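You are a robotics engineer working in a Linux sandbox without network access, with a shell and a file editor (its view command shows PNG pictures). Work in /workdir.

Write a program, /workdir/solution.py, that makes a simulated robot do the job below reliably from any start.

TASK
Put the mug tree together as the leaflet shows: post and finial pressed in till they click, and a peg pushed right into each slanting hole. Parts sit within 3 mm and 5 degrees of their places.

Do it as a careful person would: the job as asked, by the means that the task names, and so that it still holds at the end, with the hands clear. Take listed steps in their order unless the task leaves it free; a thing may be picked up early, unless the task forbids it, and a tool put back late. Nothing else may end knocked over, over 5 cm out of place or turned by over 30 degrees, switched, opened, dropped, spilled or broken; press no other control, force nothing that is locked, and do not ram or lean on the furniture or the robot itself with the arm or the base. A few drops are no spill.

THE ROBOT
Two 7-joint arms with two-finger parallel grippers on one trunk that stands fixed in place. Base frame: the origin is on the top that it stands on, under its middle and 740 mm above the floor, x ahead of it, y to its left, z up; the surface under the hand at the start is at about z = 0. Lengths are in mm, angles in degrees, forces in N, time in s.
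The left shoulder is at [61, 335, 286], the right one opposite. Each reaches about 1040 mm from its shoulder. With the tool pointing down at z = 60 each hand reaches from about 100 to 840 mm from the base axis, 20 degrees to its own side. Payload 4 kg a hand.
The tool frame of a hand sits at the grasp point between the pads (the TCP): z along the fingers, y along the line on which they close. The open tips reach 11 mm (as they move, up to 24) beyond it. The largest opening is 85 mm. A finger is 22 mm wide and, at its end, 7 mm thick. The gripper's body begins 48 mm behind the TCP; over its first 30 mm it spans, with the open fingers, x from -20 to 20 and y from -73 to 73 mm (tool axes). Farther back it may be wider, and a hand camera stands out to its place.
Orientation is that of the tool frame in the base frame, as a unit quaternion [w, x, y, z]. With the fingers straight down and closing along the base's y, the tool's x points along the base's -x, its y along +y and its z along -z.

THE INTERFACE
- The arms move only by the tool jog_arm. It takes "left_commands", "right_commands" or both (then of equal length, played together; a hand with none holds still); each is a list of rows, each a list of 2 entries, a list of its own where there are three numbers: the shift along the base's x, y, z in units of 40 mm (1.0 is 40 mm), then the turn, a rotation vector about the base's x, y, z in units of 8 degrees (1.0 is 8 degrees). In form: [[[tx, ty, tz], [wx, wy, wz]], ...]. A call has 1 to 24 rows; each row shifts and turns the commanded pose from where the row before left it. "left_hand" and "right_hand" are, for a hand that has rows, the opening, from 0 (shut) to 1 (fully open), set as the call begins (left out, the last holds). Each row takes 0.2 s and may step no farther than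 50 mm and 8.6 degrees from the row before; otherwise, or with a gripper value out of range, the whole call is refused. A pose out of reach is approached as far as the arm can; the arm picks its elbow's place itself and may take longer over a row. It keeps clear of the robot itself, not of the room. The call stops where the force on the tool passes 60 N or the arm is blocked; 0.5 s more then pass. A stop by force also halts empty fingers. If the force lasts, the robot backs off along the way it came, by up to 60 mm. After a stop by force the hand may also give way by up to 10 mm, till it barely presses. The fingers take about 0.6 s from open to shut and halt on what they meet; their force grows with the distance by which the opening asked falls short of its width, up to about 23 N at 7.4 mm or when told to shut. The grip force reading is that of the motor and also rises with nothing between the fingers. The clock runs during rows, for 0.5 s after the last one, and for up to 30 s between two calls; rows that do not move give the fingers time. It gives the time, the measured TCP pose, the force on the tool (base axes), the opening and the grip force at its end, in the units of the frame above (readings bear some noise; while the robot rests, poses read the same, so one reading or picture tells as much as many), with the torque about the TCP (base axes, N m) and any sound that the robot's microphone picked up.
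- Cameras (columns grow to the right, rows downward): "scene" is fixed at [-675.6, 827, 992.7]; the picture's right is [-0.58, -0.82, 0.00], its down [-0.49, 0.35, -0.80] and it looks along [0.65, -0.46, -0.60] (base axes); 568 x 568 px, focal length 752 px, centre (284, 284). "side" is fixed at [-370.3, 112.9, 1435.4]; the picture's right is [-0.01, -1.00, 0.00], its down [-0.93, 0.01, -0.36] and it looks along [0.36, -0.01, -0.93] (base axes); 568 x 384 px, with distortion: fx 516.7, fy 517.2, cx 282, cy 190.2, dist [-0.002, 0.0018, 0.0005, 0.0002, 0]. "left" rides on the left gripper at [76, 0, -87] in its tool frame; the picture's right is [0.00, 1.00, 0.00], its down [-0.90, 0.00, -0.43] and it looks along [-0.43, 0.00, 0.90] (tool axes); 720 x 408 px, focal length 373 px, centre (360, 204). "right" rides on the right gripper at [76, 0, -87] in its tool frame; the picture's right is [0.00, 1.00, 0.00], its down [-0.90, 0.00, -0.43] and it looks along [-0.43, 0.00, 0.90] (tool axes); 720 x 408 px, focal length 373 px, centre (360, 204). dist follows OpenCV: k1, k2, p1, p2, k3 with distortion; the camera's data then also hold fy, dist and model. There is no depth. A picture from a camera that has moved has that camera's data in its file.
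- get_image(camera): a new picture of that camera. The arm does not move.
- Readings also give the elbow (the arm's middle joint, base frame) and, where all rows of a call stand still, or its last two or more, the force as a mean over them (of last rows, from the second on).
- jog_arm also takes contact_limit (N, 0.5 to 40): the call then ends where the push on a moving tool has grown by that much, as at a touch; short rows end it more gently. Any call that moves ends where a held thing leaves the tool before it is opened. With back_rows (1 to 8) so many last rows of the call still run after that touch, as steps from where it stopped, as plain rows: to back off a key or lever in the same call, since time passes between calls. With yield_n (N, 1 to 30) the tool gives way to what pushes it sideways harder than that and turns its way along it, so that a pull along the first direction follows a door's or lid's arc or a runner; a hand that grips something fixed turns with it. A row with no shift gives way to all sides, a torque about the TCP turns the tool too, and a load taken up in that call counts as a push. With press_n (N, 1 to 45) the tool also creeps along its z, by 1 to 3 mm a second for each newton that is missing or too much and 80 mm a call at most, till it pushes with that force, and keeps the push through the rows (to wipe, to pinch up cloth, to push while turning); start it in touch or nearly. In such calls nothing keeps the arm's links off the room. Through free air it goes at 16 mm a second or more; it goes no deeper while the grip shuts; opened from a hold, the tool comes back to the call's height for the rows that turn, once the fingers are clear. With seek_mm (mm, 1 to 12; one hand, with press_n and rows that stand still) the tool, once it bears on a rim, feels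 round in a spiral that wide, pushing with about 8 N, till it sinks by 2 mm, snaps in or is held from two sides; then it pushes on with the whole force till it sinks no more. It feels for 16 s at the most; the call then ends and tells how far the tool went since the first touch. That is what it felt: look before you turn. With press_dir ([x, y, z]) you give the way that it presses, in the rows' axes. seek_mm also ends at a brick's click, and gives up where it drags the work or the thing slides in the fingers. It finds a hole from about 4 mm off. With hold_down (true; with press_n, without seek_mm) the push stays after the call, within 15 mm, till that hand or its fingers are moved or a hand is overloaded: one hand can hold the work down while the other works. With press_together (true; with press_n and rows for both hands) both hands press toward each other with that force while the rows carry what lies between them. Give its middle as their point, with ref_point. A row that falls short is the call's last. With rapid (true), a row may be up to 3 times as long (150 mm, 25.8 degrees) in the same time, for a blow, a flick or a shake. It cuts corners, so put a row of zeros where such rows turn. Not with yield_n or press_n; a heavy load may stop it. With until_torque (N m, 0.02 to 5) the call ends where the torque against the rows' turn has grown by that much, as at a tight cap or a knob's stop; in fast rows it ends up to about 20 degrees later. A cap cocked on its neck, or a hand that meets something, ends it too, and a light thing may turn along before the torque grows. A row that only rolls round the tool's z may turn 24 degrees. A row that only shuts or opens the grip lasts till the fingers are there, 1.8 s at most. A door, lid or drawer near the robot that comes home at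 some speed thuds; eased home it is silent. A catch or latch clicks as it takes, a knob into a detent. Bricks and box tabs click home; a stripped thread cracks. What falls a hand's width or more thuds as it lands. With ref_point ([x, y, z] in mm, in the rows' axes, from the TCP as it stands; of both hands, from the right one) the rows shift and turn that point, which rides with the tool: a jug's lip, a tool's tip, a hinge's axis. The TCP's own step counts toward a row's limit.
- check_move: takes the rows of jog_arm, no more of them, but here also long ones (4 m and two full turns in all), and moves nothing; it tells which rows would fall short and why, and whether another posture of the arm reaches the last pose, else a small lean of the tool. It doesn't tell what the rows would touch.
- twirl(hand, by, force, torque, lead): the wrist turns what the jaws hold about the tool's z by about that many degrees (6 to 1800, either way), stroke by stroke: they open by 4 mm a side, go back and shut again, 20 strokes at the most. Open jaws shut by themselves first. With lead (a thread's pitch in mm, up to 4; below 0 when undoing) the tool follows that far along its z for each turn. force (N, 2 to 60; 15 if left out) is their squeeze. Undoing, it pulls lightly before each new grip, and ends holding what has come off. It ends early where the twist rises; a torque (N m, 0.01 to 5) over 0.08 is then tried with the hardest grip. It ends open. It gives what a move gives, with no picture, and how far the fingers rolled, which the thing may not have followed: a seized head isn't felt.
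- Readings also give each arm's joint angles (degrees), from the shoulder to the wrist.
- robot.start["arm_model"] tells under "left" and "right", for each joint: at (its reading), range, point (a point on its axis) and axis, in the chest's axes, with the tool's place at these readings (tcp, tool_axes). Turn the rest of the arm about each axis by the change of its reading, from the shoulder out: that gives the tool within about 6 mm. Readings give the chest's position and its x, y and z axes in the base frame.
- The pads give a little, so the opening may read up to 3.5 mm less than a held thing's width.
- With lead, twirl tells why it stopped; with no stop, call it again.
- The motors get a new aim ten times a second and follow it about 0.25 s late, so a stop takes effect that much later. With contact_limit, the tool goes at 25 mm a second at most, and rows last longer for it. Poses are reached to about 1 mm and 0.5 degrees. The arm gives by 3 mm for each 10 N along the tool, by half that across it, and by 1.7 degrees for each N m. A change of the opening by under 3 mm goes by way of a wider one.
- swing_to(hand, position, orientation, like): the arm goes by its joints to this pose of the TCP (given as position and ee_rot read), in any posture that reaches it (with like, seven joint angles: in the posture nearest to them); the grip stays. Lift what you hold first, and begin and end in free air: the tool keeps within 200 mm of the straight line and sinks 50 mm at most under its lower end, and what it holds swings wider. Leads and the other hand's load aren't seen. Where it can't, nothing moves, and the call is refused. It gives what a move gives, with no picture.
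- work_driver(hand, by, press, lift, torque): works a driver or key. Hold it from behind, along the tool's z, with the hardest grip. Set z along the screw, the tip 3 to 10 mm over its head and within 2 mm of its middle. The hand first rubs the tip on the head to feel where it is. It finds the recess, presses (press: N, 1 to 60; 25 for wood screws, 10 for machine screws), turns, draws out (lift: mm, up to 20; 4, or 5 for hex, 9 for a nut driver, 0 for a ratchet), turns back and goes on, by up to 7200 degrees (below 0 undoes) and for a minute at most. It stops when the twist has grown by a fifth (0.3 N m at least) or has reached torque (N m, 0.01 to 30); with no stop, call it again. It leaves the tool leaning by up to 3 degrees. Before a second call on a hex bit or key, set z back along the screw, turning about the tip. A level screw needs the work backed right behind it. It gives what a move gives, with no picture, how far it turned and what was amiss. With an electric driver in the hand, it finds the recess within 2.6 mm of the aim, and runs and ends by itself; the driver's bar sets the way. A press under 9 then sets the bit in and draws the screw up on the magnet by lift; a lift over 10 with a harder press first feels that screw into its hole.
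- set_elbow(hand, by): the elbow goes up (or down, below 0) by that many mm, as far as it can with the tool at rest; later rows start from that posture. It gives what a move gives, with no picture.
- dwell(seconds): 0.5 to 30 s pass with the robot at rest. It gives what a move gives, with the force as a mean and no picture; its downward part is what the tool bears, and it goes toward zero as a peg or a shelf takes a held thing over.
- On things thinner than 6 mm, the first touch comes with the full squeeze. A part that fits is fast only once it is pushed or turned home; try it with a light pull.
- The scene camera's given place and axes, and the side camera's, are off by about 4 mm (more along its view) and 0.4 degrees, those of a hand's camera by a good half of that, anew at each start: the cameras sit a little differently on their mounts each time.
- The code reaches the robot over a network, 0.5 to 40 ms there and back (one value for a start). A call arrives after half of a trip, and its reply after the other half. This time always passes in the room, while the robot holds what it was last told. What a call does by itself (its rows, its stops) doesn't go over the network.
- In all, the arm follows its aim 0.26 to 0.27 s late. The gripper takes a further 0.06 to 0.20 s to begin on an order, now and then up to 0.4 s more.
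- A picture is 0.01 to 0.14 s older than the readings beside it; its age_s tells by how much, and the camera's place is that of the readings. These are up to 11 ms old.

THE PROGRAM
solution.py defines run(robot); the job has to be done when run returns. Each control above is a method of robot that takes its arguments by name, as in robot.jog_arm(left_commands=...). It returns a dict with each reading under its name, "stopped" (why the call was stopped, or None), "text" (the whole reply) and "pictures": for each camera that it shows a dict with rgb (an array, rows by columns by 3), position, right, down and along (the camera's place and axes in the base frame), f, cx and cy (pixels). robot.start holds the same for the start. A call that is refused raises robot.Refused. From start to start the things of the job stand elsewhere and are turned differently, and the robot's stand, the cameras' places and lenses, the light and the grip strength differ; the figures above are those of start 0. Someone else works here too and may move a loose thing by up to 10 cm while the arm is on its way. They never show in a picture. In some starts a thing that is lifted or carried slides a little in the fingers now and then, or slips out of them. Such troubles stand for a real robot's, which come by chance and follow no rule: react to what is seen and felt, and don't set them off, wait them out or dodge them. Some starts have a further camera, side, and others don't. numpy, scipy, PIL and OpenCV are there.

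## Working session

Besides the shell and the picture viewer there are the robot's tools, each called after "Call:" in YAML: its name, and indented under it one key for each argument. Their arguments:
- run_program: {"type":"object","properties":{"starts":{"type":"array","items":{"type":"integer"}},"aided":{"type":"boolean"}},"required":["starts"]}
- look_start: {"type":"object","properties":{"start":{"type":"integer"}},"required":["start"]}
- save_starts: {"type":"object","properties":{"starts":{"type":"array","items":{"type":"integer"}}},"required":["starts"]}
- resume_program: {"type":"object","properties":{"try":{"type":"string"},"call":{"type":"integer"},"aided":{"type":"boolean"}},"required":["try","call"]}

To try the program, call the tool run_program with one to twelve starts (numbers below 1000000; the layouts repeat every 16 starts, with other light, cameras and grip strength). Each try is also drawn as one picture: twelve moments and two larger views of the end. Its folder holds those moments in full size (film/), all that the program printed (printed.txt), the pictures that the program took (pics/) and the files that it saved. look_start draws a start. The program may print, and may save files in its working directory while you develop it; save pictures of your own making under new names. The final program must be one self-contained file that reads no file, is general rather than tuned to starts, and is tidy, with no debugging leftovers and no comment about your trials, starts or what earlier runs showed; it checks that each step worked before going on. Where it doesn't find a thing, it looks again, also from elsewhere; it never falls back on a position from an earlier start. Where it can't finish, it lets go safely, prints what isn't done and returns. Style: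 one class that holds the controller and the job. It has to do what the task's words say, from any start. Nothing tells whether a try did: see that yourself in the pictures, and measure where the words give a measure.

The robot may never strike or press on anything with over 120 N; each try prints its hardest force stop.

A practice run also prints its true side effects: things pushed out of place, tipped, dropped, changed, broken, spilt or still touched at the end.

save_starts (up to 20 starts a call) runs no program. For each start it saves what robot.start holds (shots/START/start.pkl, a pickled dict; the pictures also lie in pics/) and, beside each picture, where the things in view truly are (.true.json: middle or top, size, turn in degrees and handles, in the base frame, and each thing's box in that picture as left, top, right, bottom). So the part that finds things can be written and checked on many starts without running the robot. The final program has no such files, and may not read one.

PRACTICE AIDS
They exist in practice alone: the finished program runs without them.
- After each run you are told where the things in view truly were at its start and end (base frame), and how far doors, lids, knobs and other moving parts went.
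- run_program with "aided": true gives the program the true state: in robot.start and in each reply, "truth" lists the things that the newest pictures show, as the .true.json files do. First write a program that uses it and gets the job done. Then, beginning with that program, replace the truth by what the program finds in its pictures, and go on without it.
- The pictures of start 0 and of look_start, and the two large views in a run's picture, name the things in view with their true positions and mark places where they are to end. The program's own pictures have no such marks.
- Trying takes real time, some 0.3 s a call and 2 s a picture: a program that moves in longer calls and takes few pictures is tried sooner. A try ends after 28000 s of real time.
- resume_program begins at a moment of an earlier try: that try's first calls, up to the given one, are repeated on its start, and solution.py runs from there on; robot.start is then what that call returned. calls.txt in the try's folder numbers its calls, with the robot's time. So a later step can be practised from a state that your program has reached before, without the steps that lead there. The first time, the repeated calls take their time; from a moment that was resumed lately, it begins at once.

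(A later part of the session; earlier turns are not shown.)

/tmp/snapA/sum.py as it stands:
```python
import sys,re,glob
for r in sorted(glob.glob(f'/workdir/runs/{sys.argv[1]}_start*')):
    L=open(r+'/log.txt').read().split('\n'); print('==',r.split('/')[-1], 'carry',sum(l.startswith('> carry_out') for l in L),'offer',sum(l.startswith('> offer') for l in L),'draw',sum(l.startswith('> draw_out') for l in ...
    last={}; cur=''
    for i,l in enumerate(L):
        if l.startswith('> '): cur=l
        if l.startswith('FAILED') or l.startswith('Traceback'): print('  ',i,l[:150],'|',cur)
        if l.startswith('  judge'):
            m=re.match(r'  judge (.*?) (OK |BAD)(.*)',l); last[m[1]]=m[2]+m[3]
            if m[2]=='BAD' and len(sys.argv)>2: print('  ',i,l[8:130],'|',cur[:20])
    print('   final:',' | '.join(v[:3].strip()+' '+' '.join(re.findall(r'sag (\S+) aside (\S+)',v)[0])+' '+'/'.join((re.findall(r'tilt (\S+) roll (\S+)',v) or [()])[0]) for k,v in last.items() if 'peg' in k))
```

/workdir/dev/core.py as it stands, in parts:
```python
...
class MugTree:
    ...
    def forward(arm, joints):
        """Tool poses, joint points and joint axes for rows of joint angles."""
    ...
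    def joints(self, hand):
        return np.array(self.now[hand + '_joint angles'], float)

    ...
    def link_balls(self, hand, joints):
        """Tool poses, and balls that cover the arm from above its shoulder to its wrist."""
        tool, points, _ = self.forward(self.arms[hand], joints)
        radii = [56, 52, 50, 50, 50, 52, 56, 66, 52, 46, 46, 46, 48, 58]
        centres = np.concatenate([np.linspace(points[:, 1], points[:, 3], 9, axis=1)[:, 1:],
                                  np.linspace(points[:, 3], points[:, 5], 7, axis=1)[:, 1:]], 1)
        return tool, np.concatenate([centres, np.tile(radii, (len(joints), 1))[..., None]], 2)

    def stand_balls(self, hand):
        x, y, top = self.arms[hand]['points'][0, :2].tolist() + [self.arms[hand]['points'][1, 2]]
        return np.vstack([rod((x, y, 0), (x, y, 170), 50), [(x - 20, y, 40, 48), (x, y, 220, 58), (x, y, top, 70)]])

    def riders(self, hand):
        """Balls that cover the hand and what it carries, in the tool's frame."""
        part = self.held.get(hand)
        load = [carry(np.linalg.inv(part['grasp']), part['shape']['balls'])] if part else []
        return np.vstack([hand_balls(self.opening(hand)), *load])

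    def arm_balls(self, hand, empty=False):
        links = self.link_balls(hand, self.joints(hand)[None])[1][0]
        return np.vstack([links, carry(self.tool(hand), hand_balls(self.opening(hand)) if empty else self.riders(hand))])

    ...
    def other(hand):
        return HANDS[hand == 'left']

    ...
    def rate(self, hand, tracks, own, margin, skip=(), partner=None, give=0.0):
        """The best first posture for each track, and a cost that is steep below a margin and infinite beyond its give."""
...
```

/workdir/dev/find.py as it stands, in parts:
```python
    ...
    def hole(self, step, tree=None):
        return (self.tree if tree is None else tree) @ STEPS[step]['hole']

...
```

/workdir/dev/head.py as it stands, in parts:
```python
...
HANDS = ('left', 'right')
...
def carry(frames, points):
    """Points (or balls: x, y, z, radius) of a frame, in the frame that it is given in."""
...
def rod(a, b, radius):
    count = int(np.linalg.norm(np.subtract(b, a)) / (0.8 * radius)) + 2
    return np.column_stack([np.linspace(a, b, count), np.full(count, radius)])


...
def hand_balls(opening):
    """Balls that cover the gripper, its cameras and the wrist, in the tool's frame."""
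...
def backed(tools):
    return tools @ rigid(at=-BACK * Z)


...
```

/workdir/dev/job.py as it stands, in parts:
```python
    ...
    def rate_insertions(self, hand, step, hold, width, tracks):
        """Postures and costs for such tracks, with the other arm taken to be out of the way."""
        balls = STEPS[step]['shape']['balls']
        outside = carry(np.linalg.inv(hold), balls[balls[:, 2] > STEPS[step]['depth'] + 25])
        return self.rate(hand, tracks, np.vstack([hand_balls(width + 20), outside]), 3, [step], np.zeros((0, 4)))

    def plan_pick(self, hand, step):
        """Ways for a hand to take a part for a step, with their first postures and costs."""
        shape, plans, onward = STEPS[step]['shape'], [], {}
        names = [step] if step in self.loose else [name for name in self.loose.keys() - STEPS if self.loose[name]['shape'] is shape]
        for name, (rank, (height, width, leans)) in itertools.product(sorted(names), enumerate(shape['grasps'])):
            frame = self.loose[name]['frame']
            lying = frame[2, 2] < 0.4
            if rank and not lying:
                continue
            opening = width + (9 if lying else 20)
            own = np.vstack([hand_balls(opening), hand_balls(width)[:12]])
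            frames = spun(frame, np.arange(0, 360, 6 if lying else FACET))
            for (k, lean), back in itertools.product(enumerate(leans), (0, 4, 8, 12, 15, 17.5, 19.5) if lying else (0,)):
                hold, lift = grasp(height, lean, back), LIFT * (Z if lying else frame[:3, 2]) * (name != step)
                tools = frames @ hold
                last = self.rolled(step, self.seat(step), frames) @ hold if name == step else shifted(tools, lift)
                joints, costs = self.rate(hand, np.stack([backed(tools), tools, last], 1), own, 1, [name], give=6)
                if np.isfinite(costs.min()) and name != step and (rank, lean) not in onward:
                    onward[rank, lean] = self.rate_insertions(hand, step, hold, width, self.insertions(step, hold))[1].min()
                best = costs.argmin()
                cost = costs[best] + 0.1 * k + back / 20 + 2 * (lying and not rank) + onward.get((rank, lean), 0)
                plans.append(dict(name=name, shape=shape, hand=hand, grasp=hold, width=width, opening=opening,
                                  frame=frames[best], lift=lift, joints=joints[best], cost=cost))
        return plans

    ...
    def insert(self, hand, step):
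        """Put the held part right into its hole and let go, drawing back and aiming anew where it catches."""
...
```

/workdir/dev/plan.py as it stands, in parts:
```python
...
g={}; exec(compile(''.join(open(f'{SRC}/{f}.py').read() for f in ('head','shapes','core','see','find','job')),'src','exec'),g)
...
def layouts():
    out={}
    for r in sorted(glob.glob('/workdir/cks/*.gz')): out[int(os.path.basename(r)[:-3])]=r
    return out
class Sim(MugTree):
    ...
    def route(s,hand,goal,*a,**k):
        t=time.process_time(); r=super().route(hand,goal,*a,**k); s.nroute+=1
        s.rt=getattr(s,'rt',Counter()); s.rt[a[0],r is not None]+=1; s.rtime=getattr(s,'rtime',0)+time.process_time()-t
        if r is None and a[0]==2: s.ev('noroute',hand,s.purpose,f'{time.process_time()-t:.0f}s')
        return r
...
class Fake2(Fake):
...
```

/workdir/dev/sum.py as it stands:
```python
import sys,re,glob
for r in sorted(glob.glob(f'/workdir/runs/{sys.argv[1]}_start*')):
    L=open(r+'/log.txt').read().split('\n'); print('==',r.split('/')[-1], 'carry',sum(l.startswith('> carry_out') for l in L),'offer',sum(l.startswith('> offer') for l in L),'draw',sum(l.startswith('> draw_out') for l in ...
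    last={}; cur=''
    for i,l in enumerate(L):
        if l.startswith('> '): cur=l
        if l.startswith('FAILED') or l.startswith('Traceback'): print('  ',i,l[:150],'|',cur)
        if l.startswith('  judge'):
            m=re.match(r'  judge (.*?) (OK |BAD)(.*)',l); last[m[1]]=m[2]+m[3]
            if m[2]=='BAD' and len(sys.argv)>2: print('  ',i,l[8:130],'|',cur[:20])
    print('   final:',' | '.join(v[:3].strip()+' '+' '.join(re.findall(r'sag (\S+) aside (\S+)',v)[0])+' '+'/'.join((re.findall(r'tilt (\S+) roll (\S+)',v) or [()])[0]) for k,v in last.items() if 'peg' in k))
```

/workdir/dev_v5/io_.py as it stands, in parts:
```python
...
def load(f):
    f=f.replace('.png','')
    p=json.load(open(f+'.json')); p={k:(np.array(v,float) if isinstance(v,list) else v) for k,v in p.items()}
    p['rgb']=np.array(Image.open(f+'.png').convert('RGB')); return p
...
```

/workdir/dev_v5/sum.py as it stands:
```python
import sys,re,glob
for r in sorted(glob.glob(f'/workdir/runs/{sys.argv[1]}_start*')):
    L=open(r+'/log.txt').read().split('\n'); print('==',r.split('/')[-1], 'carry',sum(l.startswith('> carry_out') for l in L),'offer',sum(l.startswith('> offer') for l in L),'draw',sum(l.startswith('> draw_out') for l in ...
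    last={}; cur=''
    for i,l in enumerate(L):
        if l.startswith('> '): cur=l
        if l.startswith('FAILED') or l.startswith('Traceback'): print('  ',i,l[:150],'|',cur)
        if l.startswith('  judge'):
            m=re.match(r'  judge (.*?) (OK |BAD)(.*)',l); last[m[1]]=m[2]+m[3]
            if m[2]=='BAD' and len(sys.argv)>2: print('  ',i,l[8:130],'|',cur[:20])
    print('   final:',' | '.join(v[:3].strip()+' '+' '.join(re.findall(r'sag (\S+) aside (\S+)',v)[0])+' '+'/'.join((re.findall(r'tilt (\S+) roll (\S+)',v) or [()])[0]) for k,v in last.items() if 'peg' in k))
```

```bash
cd /workdir; python3 dev/sum.py 035 v | cut -c1-200; cat /tmp/planA.txt | cut -c1-250
```

```text
== 035_start32 carry 11 offer 8 draw 0 survey 3 inspect 7 [' 1540.4460368156433 207.665163277 [(']
   144 FAILED fetch the peg is not where it was | > fetch lower peg 1 call 97 t=204.8
   272 FAILED carry_out the peg has slipped out of the fingers | > fetch lower peg 2 call 200 t=399.0
   683 lower peg 1 BAD [ 0.2 -0.3  1. ] sag 4.31 aside +0.79 TRUE tilt 59 roll +8.9 tree [(0.2)] | > inspect call 524 t
   final: OK 3.70 -1.09 59/-5.0 | OK 3.53 +0.06 58/-0.8 | OK 3.58 +0.23 58/+1.0 | OK 3.49 -0.49 58/-1.5 | OK 3.54 +0.11 58/-1.5 | OK 4.03 +0.85 59/+10.4
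== 035_start33 carry 13 offer 9 draw 0 survey 3 inspect 7 [' 1591.5147998332977 195.379523072 [(']
   46 FAILED fetch the post is not where it was | > fetch post call 39 t=80.2
   284 FAILED offer the peg has slipped out of the fingers | > offer right middle peg 1 call 197 t=374.4
   571 lower peg 1 BAD [0.1 0.3 0.3] sag 4.24 aside -2.35 TRUE tilt 59 roll -11.7 tree [(0.0)] | > inspect call 415 t
   697 upper peg 2 BAD [0.4 0.4 0.2] sag 3.67 aside -2.69 TRUE tilt 59 roll -5.5 tree [(-0.1)] | > inspect call 508 t
   757 upper peg 2 BAD [0.4 0.3 0.5] sag 4.30 aside -0.52 TRUE tilt 59 roll -10.9 tree [(1.2)] | > inspect call 554 t
   final: OK 3.36 -0.89 58/+3.2 | OK 3.34 +0.10 58/+1.4 | OK 3.34 +0.24 58/+0.3 | OK 3.31 +0.05 58/-0.6 | OK 3.47 +0.77 58/+4.0 | OK 3.47 -0.78 58/-0.2
== 035_start34 carry 10 offer 8 draw 0 survey 3 inspect 5 [' 1218.4294693470001 136.477095988 [(']
   54 FAILED carry_out the post has slipped out of the fingers | > fetch post call 40 t=84.7
   211 FAILED fetch the peg is not where it was | > fetch lower peg 1 call 142 t=298.4
   final: OK 3.58 -0.74 58/+1.4 | OK 3.32 -0.75 58/+0.7 | OK 3.73 +0.53 58/-0.4 | OK 3.54 +0.49 58/-1.6 | OK 3.28 -0.29 58/+0.8 | OK 3.34 +1.09 58/+0.5
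== 035_start36 carry 12 offer 8 draw 0 survey 5 inspect 7 [' 1616.8273239135742 203.720453988 [(']
   539 FAILED offer the finial has slipped out of the fingers | > offer left finial call 353 t=633.0
   610 FAILED fetch stopped in row 6 (right hand): the force on the tool changed by as much as was asked; the commanded pose now lies on the row's line, as f | > fetch finial call 407 t=746.4
   683 FAILED fetch stopped in row 6 (right hand): the force on the tool changed by as much as was asked; the commanded pose now lies on the row's line, as f | > fetch finial call 472 t=907.6
   755 FAILED fetch the fingers missed the finial | > fetch finial call 532 t=1039.6
   832 FAILED fetch the fingers missed the finial | > fetch finial call 598 t=1200.0
   final: OK 3.57 +0.53 58/-0.6 | OK 3.29 +0.10 58/+1.4 | OK 3.29 +0.27 58/-0.2 | OK 3.42 -0.07 58/+1.1 | OK 3.48 -0.70 58/-1.2 | OK 3.40 -0.41 58/+0.5
== 035_start39 carry 14 offer 9 draw 1 survey 3 inspect 8 [" 1587.99444937706 184.372548551 [('f"]
   67 FAILED offer the tree is not where it was | > offer right post call 50 t=111.7
   337 FAILED carry_out the peg has slipped out of the fingers | > fetch middle peg 2 call 219 t=398.6
   556 middle peg 2 BAD [ 0.  -0.1  0.6] sag 4.81 aside -1.54 TRUE tilt 60 roll -14.6 tree [(-0.2)] | > inspect call 393 t
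   609 upper peg 1 BAD [ 0.6 -0.4  0. ] sag 4.23 aside -0.61 TRUE tilt 59 roll -10.9 tree [(-0.2)] | > inspect call 431 t
   662 upper peg 2 BAD [0.1 0.1 0.4] sag 4.17 aside -1.22 TRUE tilt 59 roll -11.7 tree [(-0.4)] | > inspect call 472 t
   714 upper peg 1 BAD [0.6 0.1 0.3] sag 4.11 aside -0.71 TRUE tilt 59 roll +8.3 tree [(-0.0)] | > inspect call 510 t
   final: OK 3.28 +0.70 58/-1.0 | OK 3.60 +0.02 58/+1.6 | OK 3.66 +0.40 59/-7.8 | OK 3.15 +0.89 58/+2.3 | OK 3.66 -1.83 59/-5.7 | OK 3.60 +0.41 59/+5.1
== 035_start42 carry 12 offer 7 draw 0 survey 6 inspect 6 [' 1486.6444120407104 213.168749188 [(']
   288 FAILED offer the peg has slipped out of the fingers | > offer left middle peg 2 call 200 t=358.1
   444 FAILED fetch no loose part for the upper peg 2 is within sight and reach | > fetch upper peg 2 call 327 t=603.3
   500 FAILED fetch no loose part for the upper peg 2 is within sight and reach | > fetch upper peg 2 call 372 t=701.4
   557 FAILED fetch no loose part for the upper peg 2 is within sight and reach | > fetch upper peg 2 call 418 t=810.5
   617 FAILED fetch no loose part for the upper peg 2 is within sight and reach | > fetch upper peg 2 call 467 t=934.9
   675 FAILED fetch no loose part for the upper peg 2 is within sight and reach | > fetch upper peg 2 call 514 t=1048.3
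   final: OK 3.26 -0.42 58/+1.2 | OK 3.32 +0.57 58/+1.1 | OK 3.27 +0.67 58/+0.1 | OK 3.40 -0.20 58/+0.3 | OK 3.46 -0.75 58/+1.1
== 035_start43 carry 14 offer 7 draw 0 survey 6 inspect 8 [' 1726.6327803134918 222.860247643 [(']
   378 FAILED fetch the peg is not where it was | > fetch upper peg 2 call 274 t=472.1
   507 lower peg 2 BAD [ 0.3  0.8 -0.1] sag 3.81 aside -2.31 TRUE tilt 59 roll -8.0 tree [(-0.3)] | > inspect call 369 t
   591 FAILED carry_out the finial has slipped out of the fingers | > fetch finial call 434 t=825.6
   655 FAILED fetch no loose part for the finial is within sight and reach | > fetch finial call 503 t=975.1
   713 FAILED fetch no loose part for the finial is within sight and reach | > fetch finial call 552 t=1095.4
   771 FAILED fetch no loose part for the finial is within sight and reach | > fetch finial call 601 t=1211.7
   827 FAILED fetch no loose part for the finial is within sight and reach | > fetch finial call 648 t=1320.3
   final: OK 3.43 -0.62 58/-0.8 | OK 3.70 +0.38 59/-4.9 | OK 3.48 +0.29 58/+0.3 | OK 3.48 -0.15 58/-2.6 | OK 3.53 +0.33 58/-3.5 | OK 3.56 +0.09 58/-0.7
== 035_start63 carry 13 offer 11 draw 1 survey 5 inspect 7 [' 1776.5648636817932 210.685389902 [(']
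   89 FAILED offer the post has slipped out of the fingers | > offer right post call 78 t=177.5
   416 FAILED offer the peg has slipped out of the fingers | > offer right middle peg 2 call 304 t=593.8
   466 middle peg 1 BAD [-0.   0.8  0.7] sag 3.90 aside -2.31 TRUE tilt 59 roll -0.3 tree [(0.1)] | > inspect call 338 t
   476 FAILED fetch the left arm finds no way to watch from the side | > fetch middle peg 1 call 355 t=711.6
   527 middle peg 1 BAD [-0.   0.5  1.3] sag 3.91 aside -2.29 TRUE tilt 59 roll -0.3 tree [(0.1)] | > inspect call 389 t
   750 FAILED offer the tree is not where it was | > offer right finial call 571 t=1118.8
   final: OK 3.73 +1.05 58/+0.8 | OK 3.37 -0.30 58/+0.5 | OK 3.51 +1.79 58/+1.6 | OK 3.39 +0.68 58/-0.9 | OK 3.45 -1.97 58/-1.2 | OK 3.36 -1.22 58/-1.5
  16 L 0 tree [175.  -3.] OK   swings 139 turns 0 cpu 76 route 16s [(83, 25), (0, 0), (0, 0)] watch 21 3.3  
  17 L 1 tree [263.   9.] OK   swings 112 turns 0 cpu 57 route 10s [(68, 18), (1, 0), (0, 0)] watch 29 2.5  
  18 L 2 tree [197.  45.] OK   swings 131 turns 1 cpu 83 route 8s [(87, 4), (1, 0), (0, 0)] watch 40 2.6  
  19 L 3 tree [223.  22.] OK   swings 115 turns 1 cpu 73 route 9s [(73, 7), (1, 0), (0, 0)] watch 91 2.6  
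  20 L 4 tree [178.  18.] OK   swings 147 turns 1 cpu 79 route 11s [(82, 11), (2, 0), (0, 0)] watch 39 3.2  
  21 L 5 tree [276.  12.] OK   swings 125 turns 0 cpu 46 route 5s [(76, 4), (1, 0), (0, 0)] watch 29 2.5  
  22 L 6 tree [142.  70.] OK   swings 136 turns 1 cpu 58 route 18s [(81, 58), (1, 3), (2, 0)] watch 42 2.3  
  23 L 7 tree [223.  77.] OK   swings 124 turns 0 cpu 60 route 22s [(76, 59), (3, 4), (0, 0)] watch 58 2.4  
  24 L 8 tree [176.  71.] OK   swings 112 turns 1 cpu 40 route 7s [(72, 16), (2, 0), (0, 0)] watch 88 3.0  
  25 L 9 tree [138.  60.] OK   swings 134 turns 1 cpu 46 route 8s [(81, 19), (3, 0), (0, 0)] watch 38 2.6  
  26 L10 tree [254.  29.] OK   swings 135 turns 0 cpu 45 route 12s [(78, 32), (1, 0), (0, 0)] watch 56 2.4  
  27 L11 tree [153.  50.] FAIL swings 97 turns 1 cpu 126 route 69s [(75, 100), (0, 40), (0, 15)] watch 16 2.5 ['Looking again, since the left arm finds no way to watch from the side.', 'Looking again, since the left arm finds no way to watch from the
  28 L12 tree [195.  42.] OK   swings 115 turns 1 cpu 56 route 8s [(71, 24), (3, 0), (0, 0)] watch 19 3.1  
  29 L13 tree [181.  52.] OK   swings 122 turns 0 cpu 59 route 5s [(79, 2), (0, 0), (0, 0)] watch 39 2.7  
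  30 L14 tree [179.   3.] OK   swings 141 turns 0 cpu 69 route 17s [(86, 61), (1, 0), (0, 0)] watch 51 2.4  
  31 L15 tree [ 219. -397.] OK   swings 153 turns 1 cpu 58 route 6s [(87, 4), (1, 0), (0, 0)] watch 24 2.9  
  32 L 0 tree [205. -43.] FAIL swings 86 turns 0 cpu 111 route 59s [(70, 121), (0, 40), (0, 15)] watch 48 2.2 ['Looking again, since the right arm finds no way to watch from the side.', 'Looking again, since the right arm finds no way to watch from t
  33 L 1 tree [238.  54.] FAIL swings 102 turns 0 cpu 128 route 75s [(70, 128), (0, 40), (0, 15)] watch 36 2.0 ['Looking again, since the left arm finds no way to watch from the side.', 'Looking again, since the left arm finds no way to watch from th
  34 L 2 tree [202.  50.] OK   swings 128 turns 0 cpu 61 route 6s [(79, 5), (0, 0), (0, 0)] watch 44 3.0  
  35 L 3 tree [198.  27.] OK   swings 140 turns 0 cpu 75 route 26s [(77, 55), (1, 2), (1, 0)] watch 35 2.6  
  36 L 4 tree [213. -27.] OK   swings 128 turns 0 cpu 59 route 12s [(76, 37), (3, 1), (0, 0)] watch 55 2.8  
  37 L 5 tree [241.  62.] OK   swings 121 turns 0 cpu 40 route 11s [(67, 16), (1, 2), (1, 0)] watch 34 2.7  
  38 L 6 tree [152.  65.] OK   swings 134 turns 1 cpu 46 route 10s [(81, 75), (3, 1), (0, 0)] watch 60 2.4  
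  39 L 7 tree [243.  42.] OK   swings 115 turns 0 cpu 41 route 7s [(67, 39), (2, 1), (0, 0)] watch 26 3.0  
```

```bash
cd /workdir/dev && tail -n +25 /tmp/planA.txt | cut -c1-200; pkill -f plan.py; cat > t39.py <<'EOF'
from plan import *
def loadfail(seed):
    now,d,h,j,c,p=pickle.load(open(f'/tmp/fail_{seed}.pkl','rb')); lay=sorted(layouts())[seed%16]
    R=Fake2(lay); s=Sim(R); R.m=s; s.__dict__.update(d); s.now=R.now=now
    for dd in (s.loose,s.held):
        for q in dd.values(): q['shape']=g[q['shape']['name'].upper()]
    return s,h,np.array(j),c,p
def draw(s,extra=(),k=0.4):
    out=[]
    for a,b,c,o in ((1,0,2,(-1,-1)),(1,2,0,(-1,-1))):
        im=np.full((440,520,3),255,np.uint8); cy=s.tree[1,3]
        L=[(x,(150,150,150)) for n,x in s.balls.items() if n=='mast']+[(x,(40,90,200)) for n,x in s.balls.items() if n!='mast']+[(s.stand_balls(h),(190,190,190)) for h in HANDS]
        L+=[(s.arm_balls('left'),(200,120,0)),(s.arm_balls('right'),(0,160,0))]+list(extra)
        for B,col in L:
            for x in B:
                u=260-(x[a]-cy)*k; v=(260-x[b]*k if b==0 else 420-x[b]*k); cv2.circle(im,(int(u),int(v)),max(1,int(x[3]*k)),col,1,cv2.LINE_AA)
        out.append(im)
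    return np.vstack(out)
if __name__=='__main__':
    ims=[]
    for seed in sys.argv[1:]:
        s,h,j,c,p=loadfail(int(seed)); o=np.argsort(c)[:np.isfinite(c).sum()]; print(seed,h,p,s.step,len(o),'worker q',s.joints(s.other(h)).round(),'hole dir',s.hole(s.step)[:3,2],'now',s.joints(h).round())
        for k in o[:40:2]:
            T=s.forward(s.arms[h],j[k][None])[0][0]; print('  ',round(c[k],2),j[k].round().astype(int),T[:3,3].round(),T[:3,2], s.route(h,j[k],0) is not None)
        T,links=s.link_balls(h,j[o[:1]]); ims.append(draw(s,[(np.vstack([links[0],carry(T[0],s.riders(h))]),(0,0,255))]))
    cv2.imwrite('/tmp/a.png',np.hstack(ims))
EOF
python3 t39.py 27 32 33
```

```text
27 left watch from the side lower peg 1 16 worker q [  81.   53.    0.   57.    0.   97. -151.] hole dir [-0.12  0.81  0.57] now [-17.  -5.   0.  89.   0.  96. -28.]
   3.27 [-55  53 -69 107  -4  78  36] [301. 232. 244.] [-0.54 -0.66 -0.52] False
   3.53 [-38  60 -98  99  20  89 -94] [302. 179. 282.] [-0.55 -0.32 -0.77] False
   3.67 [-44  61 -97 102  14  84  11] [299. 178. 286.] [-0.56 -0.46 -0.69] False
   4.05 [-22  68 -89 101  21  85  92] [260. 120. 221.] [-0.71 -0.19 -0.68] False
   4.41 [-17  68 -89  97  22  88  21] [262. 106. 221.] [-0.72 -0.12 -0.69] False
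   4.61 [-133   63   27  126    5   74  116] [-14. 276. 145.] [ 0.73 -0.67 -0.13] False
   5.23 [-73 -32 -83  92 -31 105   5] [226.  68. 345.] [-0.21  0.06 -0.98] False
   5.39 [ -14   68  -88   95 -158  -91  -12] [263. 103. 221.] [-0.72 -0.07 -0.69] False
32 right watch from the side lower peg 1 48 worker q [  86.   48.    0.   68.   10.   90. -132.] hole dir [-0.47 -0.67  0.57] now [-16.  -6.   0.  89.   0.  96. -29.]
   1.91 [-29  49 -34 110 -21  75 -37] [ 286. -179.  179.] [-0.64  0.64 -0.43] False
   2.29 [-29  55 -66 102   2  77 -67] [ 294. -140.  208.] [-0.69  0.4  -0.61] False
   2.56 [-24  46   0 125 -38  78  91] [ 252. -211.  164.] [-0.42  0.85 -0.33] False
   2.65 [-32  37 -43 114 -19  70 -46] [ 273. -167.  208.] [-0.56  0.56 -0.61] False
   2.82 [-19  65 -92  97  25  87 -92] [ 283. -102.  235.] [-0.61  0.16 -0.77] False
   2.93 [-31  55 -31 110 -22  76  64] [ 284. -188.  164.] [-0.63  0.71 -0.33] False
   3.18 [-37  41 -39 101 -20  85  56] [ 336. -218.  245.] [-0.54  0.66 -0.52] False
   3.23 [-30  45 -36 111 -21  74 141] [ 281. -175.  190.] [-0.62  0.62 -0.48] False
   3.43 [-32  52 -32  95 -16  89 -38] [ 349. -242.  192.] [-0.64  0.64 -0.43] False
   3.48 [ -7  66 -90  88  27  96 -84] [286. -75. 235.] [-0.64  0.   -0.77] False
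   3.75 [-34  42 -38  99 -19  90 137] [ 326. -219.  255.] [-0.62  0.62 -0.48] False
   3.79 [-16  54 -66  93   6  85 114] [ 295. -106.  222.] [-0.71  0.19 -0.68] False
   4.0 [-75  24 -71 119 -21  74  50] [ 269. -228.  287.] [-0.26  0.68 -0.69] False
   4.06 [-32  47 -73  91   0  90 108] [ 323. -157.  300.] [-0.64  0.37 -0.68] False
   4.2 [ -2  60 -61  92  12  83 119] [264. -75. 161.] [-0.74  0.   -0.68] False
   4.21 [146 -56 150  94 -18  96 145] [ 345. -238.  206.] [-0.68  0.68 -0.27] False
   4.32 [-21  51 -68  82   3  94  37] [ 352. -122.  287.] [-0.66  0.3  -0.69] False
   4.47 [  16  -74 -128  108    4   80  143] [ -51. -156.  146.] [ 0.97  0.21 -0.13] False
   4.51 [ -24   68  -89   97 -159  -85  -17] [ 291. -118.  223.] [-0.68  0.26 -0.69] False
   4.76 [-15  51 -67  78   3 100 113] [ 339. -117.  300.] [-0.71  0.19 -0.68] False
33 left watch from the side lower peg 1 36 worker q [  84.   49.    0.   65.   12.   90. -128.] hole dir [-0.49  0.65  0.57] now [-18.  -5.   0.  89.   0.  96. -27.]
   2.2 [-43  54 -68 108   1  70 -69] [305. 177. 208.] [-0.56 -0.56 -0.61] False
   2.99 [-48  44 -79  98   5  83 -77] [341. 213. 284.] [-0.45 -0.45 -0.77] False
   3.05 [-31  64 -94 102  25  82 -97] [304. 138. 235.] [-0.55 -0.32 -0.77] False
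   3.24 [-75  33 -48 123 -23  73  59] [276. 286. 245.] [-0.14 -0.84 -0.52] False
   3.34 [-54  45 -78 101  -1  78  30] [337. 211. 287.] [-0.42 -0.59 -0.69] False
   3.61 [-44  50 -73 110   2  68 105] [297. 169. 222.] [-0.52 -0.52 -0.68] False
   3.72 [ -44   52 -109  101   24   88 -113] [310. 182. 320.] [-0.32 -0.32 -0.89] False
   3.75 [-63  54 -68 106  -6  79 115] [315. 261. 255.] [-0.44 -0.76 -0.48] False
   3.88 [-38  51 -71 105   4  72  34] [305. 158. 223.] [-0.56 -0.46 -0.69] False
   3.99 [-47  46 -76  97  -1  85 105] [328. 200. 300.] [-0.52 -0.52 -0.68] False
   4.11 [-36  49 -71  88   1  88  34] [366. 174. 287.] [-0.56 -0.46 -0.69] False
   4.29 [-27  69 -88  94  22  87  19] [321. 132. 223.] [-0.66 -0.3  -0.69] False
   4.34 [ -24   69  -88   92 -158  -90  -14] [322. 129. 223.] [-0.68 -0.26 -0.69] False
   4.46 [-18  55 -99  83  29 102 -91] [345. 121. 320.] [-0.43 -0.12 -0.89] False
   4.59 [ -34   56 -101   92   20   95  146] [315. 168. 323.] [-0.5  -0.26 -0.83] False
   4.68 [-99  39 -97 125  -9  64  26] [258. 256. 287.] [-0.07 -0.72 -0.69] False
   4.83 [-29  56 -99  88  22  93  17] [336. 132. 323.] [-0.48 -0.3  -0.83] False
   5.41 [   3  -63 -151  115   18   78  118] [-19. 166. 146.] [ 0.97 -0.21 -0.13] False
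```

View /tmp/a.png

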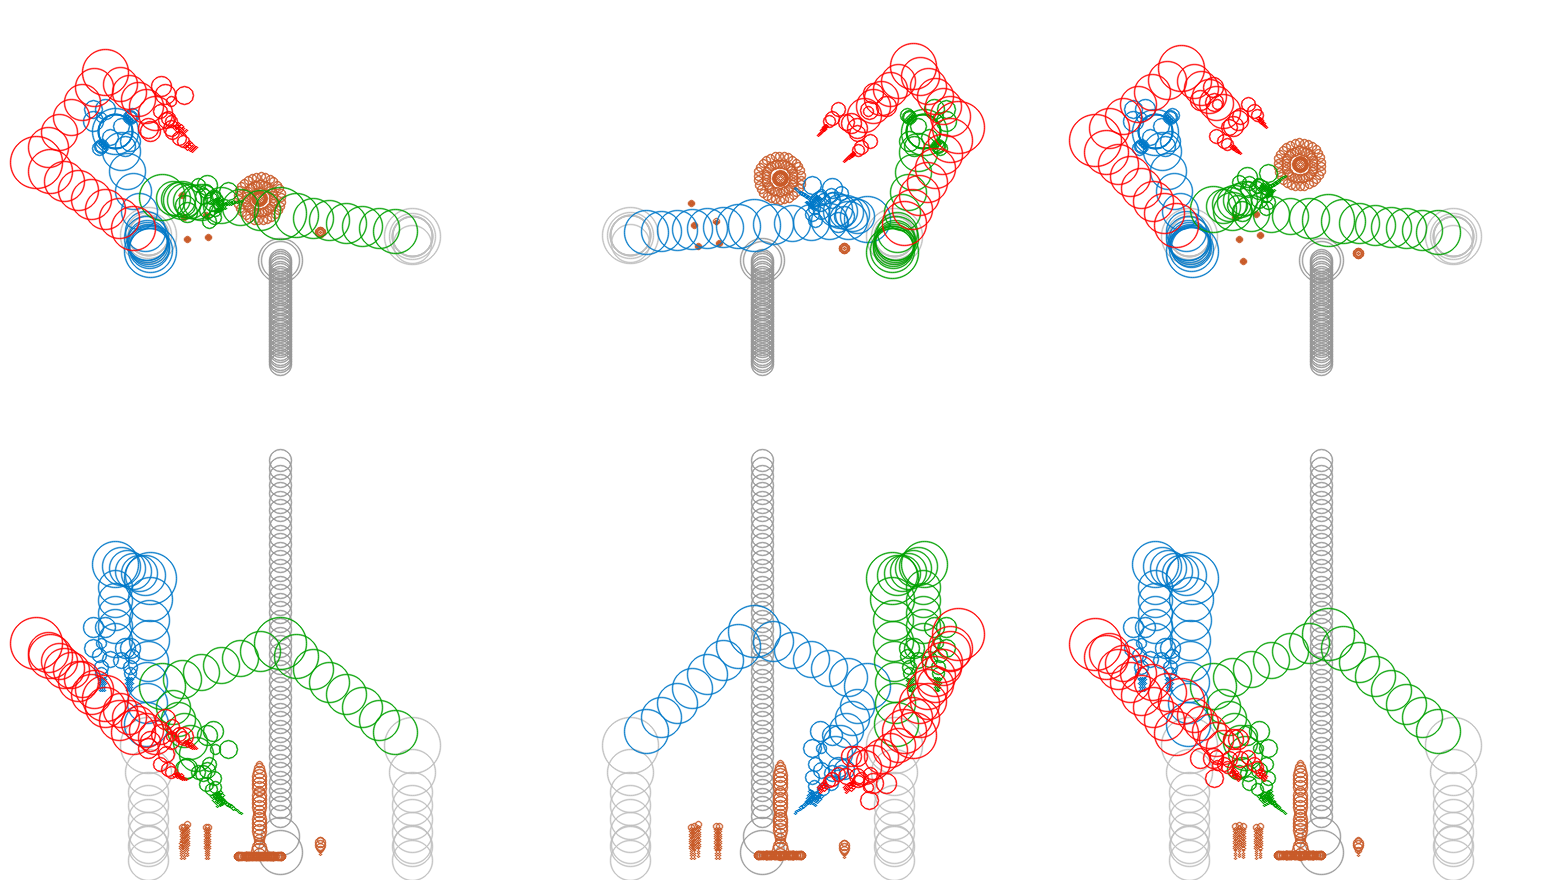

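```bash
cd /workdir && cat > /tmp/e1.py <<'EOF'
import sys; sys.path.insert(0,'/workdir/dev'); from edit import *
sub('core.py','''    def riders(self, hand):''','''    def elbow_room(self, hand):
        """Balls over an arm's shoulder that the other arm has to leave free if this one is to move about."""
        shoulder = self.arms[hand]['points'][1]
        return rod(shoulder, shoulder + 350 * Z, 90)

    def riders(self, hand):''')
sub('job.py',"""        return self.rate(hand, tracks, np.vstack([hand_balls(width + 20), outside]), 3, [step], np.zeros((0, 4)))""",
"""        own = np.vstack([hand_balls(width + 20), outside])
        return self.rate(hand, tracks, own, 3, [step], self.elbow_room(self.other(hand)))""")
sub('job.py',"""                joints, costs = self.rate(hand, np.stack([backed(tools), tools, last], 1), own, 1, [name], give=6)""",
"""                joints, costs = self.rate(hand, np.stack([backed(tools), tools, last], 1), own, 1, [name], partner, give=6)""")
sub('job.py',"""        for name, (rank, (height""","""        partner = (self.elbow_room if step in self.loose else self.arm_balls)(self.other(hand))
        for name, (rank, (height""")
EOF
python3 /tmp/e1.py; rm -rf /tmp/snapA; cp -r dev /tmp/snapA; cd dev; (SRC=/tmp/snapA nohup sh -c "python3 plan.py l 27 32 33 11 9; python3 plan.py 40 200" > /tmp/planA.txt 2>&1 &) ; cd ..; sed -n 280,290p runs/035_start42/log.txt | cut -c1-220; grep -n "cand\|FAILED" runs/035_start42/log.txt | cut -c1-260; grep -n "cand\|FAILED" runs/035_start43/log.txt | cut -c1-260 | tail -12; sed -n 595,612p runs/035_start36/log.txt | cut -c1-220;  sed -n 742,757p runs/035_start36/log.txt | cut -c1-220; sed -n 136,145p runs/035_start32/log.txt | cut -c1-220
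```

```text
    194 jog_a l left_hand=0.42 t=350.2 [190.9, 229.4, 116.0] F [-0.1, -0.6, 0.6] o 36.2 q [6, 35, 0, 126, -18, 63, -9]  
    195 jog_a l contact_limit=8.00 t=352.9 [153.1, 219.4, 78.0] F [-0.3, 0.3, 0.0] o 36.2 q [7, 40, -3, 133, -21, 51, -6]  
    196 jog_a l left_hand=0.00 t=354.1 [153.4, 219.2, 77.8] F [0.2, 1.0, 1.2] o 14.6 q [7, 40, -2, 133, -21, 51, -6]  
    197 jog_a l t=355.6 [153.8, 219.3, 102.2] F [1.0, -0.4, 0.0] o 14.6 q [7, 36, -2, 133, -20, 55, -8]  
    198 jog_a l t=357.1 [153.1, 218.8, 147.0] F [0.1, -0.4, 1.0] o 14.6 q [7, 27, -2, 132, -19, 64, -11]  
  fit54 [200] peg [149.2 216.3  67.4] el 86.9 az 28.7 yaw 16.3 share 0.83/129 d [ 0.91 -0.32  2.6  -0.05 -2.47  0.06] err [-1.7 -0.5 -2.2] 1 -88.0
> offer left middle peg 2 call 200 t=358.1
  best left put in the middle peg 2 [0.99 1.12 1.46] 3 12
   LOST 201 ['stopped (left hand): the held thing left the tool; the commanded pose is now the measured one']
FAILED offer the peg has slipped out of the fingers
< carry_out cpu 2.1
35:  cand post [(1.23, [303.0, -149.0, 1.0], 1.0)]
36:  cand peg [(1.16, [211.0, 167.0, 1.0], 1.0), (1.15, [209.0, 221.0, 1.0], 1.0), (1.15, [155.0, 165.0, 1.0], 1.0), (1.12, [100.0, 164.0, 1.0], 1.0), (1.04, [99.0, 218.0, 1.0], 1.0), (0.99, [154.0, 219.0, 1.0], 1.0)]
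37:  cand finial [(1.38, [134.0, -267.0, 0.0], 1.0), (0.86, [142.0, -239.0, 31.0], -0.1), (0.7, [144.0, -244.0, 24.0], 0.0), (0.68, [121.0, -293.0, 23.0], -0.1), (0.67, [126.0, -292.0, 24.0], -0.1)]
289:FAILED offer the peg has slipped out of the fingers
343:  cand peg [(1.19, [197.0, 211.0, 43.0], -0.4), (1.07, [99.0, 218.0, 0.0], 1.0), (1.03, [156.0, 165.0, 0.0], 1.0), (0.95, [277.0, 209.0, 11.0], 0.3), (0.7, [300.0, 209.0, -0.0], 0.3), (0.6, [219.0, 211.0, 28.0], -0.3)]
344:  cand finial [(1.25, [134.0, -267.0, 0.0], 1.0), (0.81, [146.0, -241.0, 33.0], -0.1), (0.73, [122.0, -294.0, 17.0], 0.1), (0.72, [126.0, -296.0, 17.0], 0.1), (0.62, [138.0, -245.0, 20.0], 0.1), (0.41, [276.0, 207.0, 12.0], 0.1), (0.39, [209.0, 211.0, 36.0
445:FAILED fetch no loose part for the upper peg 2 is within sight and reach
494:  cand peg [(1.13, [197.0, 210.0, 42.0], -0.4), (0.96, [197.0, 211.0, 40.0], -0.4), (0.88, [278.0, 208.0, 11.0], 0.3), (0.79, [277.0, 207.0, 11.0], 0.2)]
495:  cand finial [(1.37, [134.0, -267.0, -1.0], 1.0), (0.83, [146.0, -241.0, 30.0], -0.0), (0.78, [124.0, -295.0, 16.0], 0.1), (0.76, [146.0, -247.0, 21.0], 0.0), (0.72, [124.0, -292.0, 22.0], 0.1), (0.39, [215.0, 210.0, 33.0], -0.1), (0.39, [256.0, 204.0, 23
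501:FAILED fetch no loose part for the upper peg 2 is within sight and reach
551:  cand peg [(1.1, [197.0, 210.0, 42.0], -0.4), (0.86, [279.0, 208.0, 11.0], 0.3), (0.78, [206.0, 210.0, 37.0], -0.4), (0.7, [294.0, 208.0, 3.0], 0.4)]
552:  cand finial [(1.42, [134.0, -267.0, -0.0], 1.0), (0.88, [141.0, -238.0, 30.0], -0.0), (0.8, [144.0, -247.0, 22.0], -0.0), (0.79, [123.0, -295.0, 18.0], 0.0), (0.79, [128.0, -293.0, 21.0], 0.1), (0.36, [276.0, 207.0, 13.0], 0.1), (0.34, [202.0, 212.0, 34.
558:FAILED fetch no loose part for the upper peg 2 is within sight and reach
611:  cand peg [(1.0, [198.0, 210.0, 42.0], -0.4), (0.75, [281.0, 208.0, 11.0], 0.3), (0.6, [291.0, 209.0, 2.0], 0.4), (0.58, [212.0, 210.0, 32.0], -0.4)]
612:  cand finial [(1.4, [134.0, -267.0, -0.0], 1.0), (0.88, [140.0, -238.0, 26.0], 0.1), (0.76, [123.0, -294.0, 20.0], 0.1), (0.75, [126.0, -296.0, 16.0], 0.1), (0.69, [144.0, -243.0, 24.0], 0.1), (0.34, [227.0, 216.0, 14.0], 0.0), (0.33, [274.0, 204.0, 19.0]
618:FAILED fetch no loose part for the upper peg 2 is within sight and reach
669:  cand peg [(1.1, [197.0, 210.0, 43.0], -0.4), (0.86, [277.0, 208.0, 11.0], 0.3), (0.67, [208.0, 210.0, 32.0], -0.3), (0.67, [292.0, 209.0, 3.0], 0.4), (0.38, [95.0, -334.0, 2.0], 0.1)]
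670:  cand finial [(1.4, [134.0, -267.0, -0.0], 1.0), (0.88, [139.0, -238.0, 31.0], -0.0), (0.83, [122.0, -293.0, 15.0], 0.1), (0.78, [141.0, -243.0, 22.0], 0.1), (0.75, [128.0, -286.0, 25.0], 0.1), (0.4, [275.0, 208.0, 11.0], 0.2), (0.38, [208.0, 210.0, 34.0]
676:FAILED fetch no loose part for the upper peg 2 is within sight and reach
379:FAILED fetch the peg is not where it was
436:  cand peg [(0.71, [46.0, 178.0, 0.0], 1.0), (0.43, [66.0, -102.0, 2.0], 1.0)]
437:  cand finial [(1.18, [59.0, -107.0, 8.0], 1.0), (0.74, [89.0, -108.0, 40.0], -0.1), (0.71, [30.0, -106.0, 22.0], 0.2), (0.69, [31.0, -101.0, 17.0], 0.3), (0.58, [77.0, -111.0, 26.0], -0.1)]
592:FAILED carry_out the finial has slipped out of the fingers
652:  cand finial [(1.1, [104.0, -7.0, 11.0], 0.1), (1.05, [104.0, -7.0, 11.0], 0.1), (0.74, [71.0, -43.0, 10.0], 0.1), (0.73, [-20.0, 356.0, -2.0], 1.0), (0.66, [69.0, -42.0, 12.0], 0.1), (0.65, [-17.0, 351.0, 2.0], 1.0), (0.59, [95.0, -29.0, 9.0], 1.0), (0.4
656:FAILED fetch no loose part for the finial is within sight and reach
710:  cand finial [(1.13, [104.0, -8.0, 11.0], 0.1), (1.07, [104.0, -7.0, 12.0], 0.1), (0.78, [68.0, -40.0, 11.0], 0.1), (0.7, [85.0, -27.0, -12.0], 1.0), (0.55, [65.0, -41.0, 23.0], -0.1)]
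714:FAILED fetch no loose part for the finial is within sight and reach
768:  cand finial [(1.12, [104.0, -7.0, 12.0], 0.1), (1.03, [105.0, -8.0, 14.0], 0.0), (0.81, [71.0, -40.0, 12.0], 0.1), (0.77, [84.0, -28.0, -17.0], 1.0), (0.7, [70.0, -38.0, 13.0], 0.2)]
772:FAILED fetch no loose part for the finial is within sight and reach
824:  cand finial [(1.2, [104.0, -8.0, 12.0], 0.1), (1.07, [105.0, -9.0, 16.0], -0.1), (0.89, [70.0, -41.0, 8.0], 0.2), (0.76, [70.0, -39.0, 12.0], 0.2), (0.67, [89.0, -27.0, 1.0], 1.0)]
828:FAILED fetch no loose part for the finial is within sight and reach
  judge upper peg 2 OK  [0.3 0.3 0.5] sag 3.42 aside -0.38 TRUE tilt 58 roll +0.5 tree [(-0.1)]
  cand finial [(1.05, [202.0, 97.0, 13.0], 0.1), (1.01, [202.0, 97.0, 13.0], 0.1), (0.84, [175.0, 108.0, -14.0], 1.0), (0.71, [157.0, 114.0, 15.0], 0.1), (0.7, [158.0, 116.0, 13.0], 0.1)]
< survey cpu 20.0
> carry_out finial call 407 t=746.4
> fetch finial call 407 t=746.4
    408 jog_a r right_hand=0.44 t=756.8 [319.9, -355.4, 429.7] F [0.7, -0.1, -0.3] o 37.4 q [-6, -7, 0, 90, 0, 97, 51]  
  best right take the finial [9.03 9.14 9.42] 29 49
    409 swing r t=758.6 [320.0, -445.0, 429.7] F [0.6, 0.0, 0.1] o 37.4 q [-12, -4, 11, 88, 1, 96, 68]  
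    410 swing r t=764.0 [555.4, 212.2, 470.7] F [0.5, 0.1, -0.3] o 37.4 q [34, 22, -14, 88, -56, 3, 38]  
    411 swing r t=769.4 [125.2, 120.5, 162.1] F [-0.1, 0.1, 0.4] o 37.4 q [85, 47, -34, 88, -127, -89, 20]  
    412 swing r t=770.5 [125.2, 120.2, 71.8] F [-0.9, -1.0, -0.6] o 37.4 q [86, 55, -31, 91, -122, -81, 12]  
  fit133 [414] finial [202.   96.6  13.2] el 5.0 az 159.2 yaw -71.9 share 0.92/89 d [ 0.42 -0.69  0.11  0.05  0.12  0.27] err [ 0.1 -1.1  1.2] 84 67.0
    415 jog_a r right_hand=0.44 t=772.5 [125.2, 119.6, 72.6] F [0.3, -0.1, -0.2] o 37.4 q [86, 55, -31, 92, -122, -81, 12]  
    416 jog_a r contact_limit=8.00 t=775.2 [153.1, 113.3, 39.9] F [0.0, -0.6, 2.4] o 37.4 q [84, 57, -30, 94, -119, -76, 10]  ["stopped in row 6 (right hand): the force on the tool changed by as much as was asked; the co
    417 jog_a r right_hand=0.44 t=776.0 [152.8, 113.6, 39.9] F [0.0, 0.4, 0.9] o 37.5 q [84, 57, -30, 94, -119, -76, 10]  
    418 jog_a r t=777.5 [118.0, 122.0, 82.1] F [0.3, -0.6, -0.1] o 37.2 q [87, 54, -32, 91, -123, -82, 13]  
FAILED fetch stopped in row 6 (right hand): the force on the tool changed by as much as was asked; the commanded pose now lies on the row's line, as far along as the tool got
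< carry_out cpu 4.3
< survey cpu 20.2
> carry_out finial call 532 t=1039.6
> fetch finial call 532 t=1039.6
    533 jog_a r right_hand=0.44 t=1050.8 [319.7, -354.4, 429.8] F [0.6, -0.2, 0.5] o 37.1 q [-5, -7, 0, 90, 0, 96, 50]  
  best right take the finial [8.18 9.21 9.45] 30 49
    534 swing r t=1054.1 [434.2, -382.3, 556.3] F [-0.7, -0.7, -0.5] o 37.1 q [-6, -2, 1, 66, 2, 94, 41]  
    535 swing r t=1059.6 [494.2, 312.6, 437.6] F [-0.7, 0.6, -0.1] o 37.1 q [33, 31, -30, 83, -47, -1, 11]  
    536 swing r t=1065.0 [121.8, 111.3, 71.6] F [-0.1, -0.3, -0.6] o 37.1 q [76, 63, -55, 100, -104, -94, -12]  
  fit141 [538] finial [201.4  96.4  13.1] el 5.8 az 159.3 yaw -93.1 share 0.86/87 d [-0.13 -1.32  0.08 -0.07 -0.19  0.47] err [-0.5 -1.3  1.5] 84 67.0
    539 jog_a r right_hand=0.44 t=1067.0 [121.8, 109.2, 71.8] F [0.3, -0.1, 0.8] o 37.1 q [76, 63, -55, 101, -104, -94, -12]  
    540 jog_a r contact_limit=8.00 t=1069.8 [157.0, 109.0, 34.5] F [-2.2, -1.0, 8.1] o 38.1 q [73, 66, -51, 103, -98, -90, -13]  
    541 jog_a r right_hand=0.00 t=1070.9 [153.5, 112.2, 39.3] F [-7.8, 2.9, 14.5] o 0.1 q [73, 66, -52, 103, -98, -92, -13]  
    542 jog_a r right_hand=0.44 t=1072.6 [153.5, 112.2, 39.3] F [0.2, -0.2, 0.2] o 36.3 q [74, 66, -52, 103, -98, -91, -13]  
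    543 jog_a r t=1074.1 [120.9, 109.1, 71.6] F [-0.4, -0.4, 0.1] o 36.3 q [77, 63, -54, 101, -104, -94, -12]  
FAILED fetch the fingers missed the finial
< carry_out cpu 5.6
    97 swing r t=204.8 [319.4, -343.7, 430.2] F [0.2, 0.6, -0.2] o 44.6 q [-4, -7, 0, 91, 0, 97, -42]  
  fit25 [91, 96] tree [175.7  17.2   0.1] el 90.0 az 105.5 yaw -24.7 share 0.86/406 d [-0.48  0.37  0.06 -0.03 -0.03 -0.  ] err [0.7 1.3 0.1] 0 155.0
  fit26 [91, 96] tree [175.8  17.1   0. ] el 90.0 az 131.9 yaw -24.5 share 0.88/473 d [ 0.1   0.02  0.03 -0.02 -0.04  0.14] err [0.7 1.2 0. ] 0 155.0
  fit27 [91, 96] peg [179.9  15.3  87.8] el 31.6 az -24.5 yaw 155.4 share 0.00/127 d [0. 0. 0. 0. 0. 0.] err [  94.4 -184.4   66.1] 0 -81.0
> fetch lower peg 1 call 97 t=204.8
    98 jog_a r right_hand=0.42 t=209.6 [319.5, -343.4, 429.8] F [-0.4, 0.2, 0.5] o 36.1 q [-3, -7, 0, 91, 0, 97, -42]  
  best right take the lower peg 1 [2.27 2.28 2.31] 18 18
    99 swing r t=213.7 [38.1, 166.2, 132.7] F [-0.3, 0.5, 0.2] o 36.1 q [74, 40, -1, 92, -34, 59, -60]  
  fit28 [101] peg [ 13.1 167.5   9. ] el 89.7 az 75.7 yaw -5.8 share 0.16/122 d [ 2.75 -0.18 -0.2   0.47 -0.19  0.  ] err [2.1 0.8 8.5] 0 -81.0
FAILED fetch the peg is not where it was
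```

```bash
cd /workdir && ls runs/035_start42/pics | tail -3; python3 -c "
import cv2,numpy as np,glob,os
def last(r,k):
    f=sorted([x for x in glob.glob(r+'/pics/*.png') if not os.path.basename(x).startswith('000')],key=lambda f:int(os.path.basename(f).split('_')[0])); return cv2.imread(f[k])
a=np.hstack([cv2.imread('runs/035_start32/fit028.jpg'),cv2.imread('runs/035_start36/fit141.jpg')])
b=np.hstack([last('runs/035_start42',-6),last('runs/035_start43',-6)])
cv2.imwrite('/tmp/a.png',np.vstack([a,b]))"; sed -n 30,40p runs/035_start32/log.txt | cut -c1-260
```

```text
561_right.png
565_right.json
565_right.png
  best right look over the table [0.04 0.06 0.16] 142 250
    36 swing r t=76.0 [165.8, -146.1, 362.4] F [-0.5, -0.6, 0.0] o 85.3 q [7, -36, -22, 118, -19, 76, -24]  
  best right stand aside [0.83 0.85 0.9 ] 48 96
    39 swing r t=79.3 [320.3, -345.5, 429.6] F [1.0, -0.3, 0.3] o 85.3 q [-4, -7, 0, 91, 0, 96, -41]  
  fit1 [6, 10, 14] foot [175.9  17.1  -0.2] el 89.9 az -107.5 yaw -0.0 share 0.94/806 d [ 0.95  2.06 -0.2   0.05 -0.02 -0.  ] err [ 0.9  0.  -0.2] 0 95.0
  cand post [(1.32, [233.0, -263.0, 0.0], 1.0)]
  cand peg [(1.22, [112.0, 239.0, -0.0], 1.0), (1.2, [121.0, 185.0, 0.0], 1.0), (1.18, [66.0, 176.0, 0.0], 1.0), (0.94, [58.0, 230.0, 0.0], 1.0), (0.88, [10.0, 167.0, 9.0], 1.0), (0.79, [4.0, 221.0, 1.0], 1.0), (0.47, [6.0, -140.0, 4.0], 1.0), (0.38, [-5.0, 34
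  cand finial [(1.34, [0.0, -144.0, -0.0], 1.0), (0.83, [20.0, -148.0, 24.0], -0.2), (0.78, [-29.0, -140.0, 18.0], 0.0), (0.75, [28.0, -146.0, 33.0], -0.2), (0.69, [-25.0, -146.0, 24.0], 0.0), (0.4, [-19.0, 371.0, 4.0], 1.0)]
< survey cpu 22.9
> carry_out post call 39 t=79.3
INJECT layout 0 [('drop', 'lower peg 2'), ('part', 'finial', (12, 9, 0))]
```

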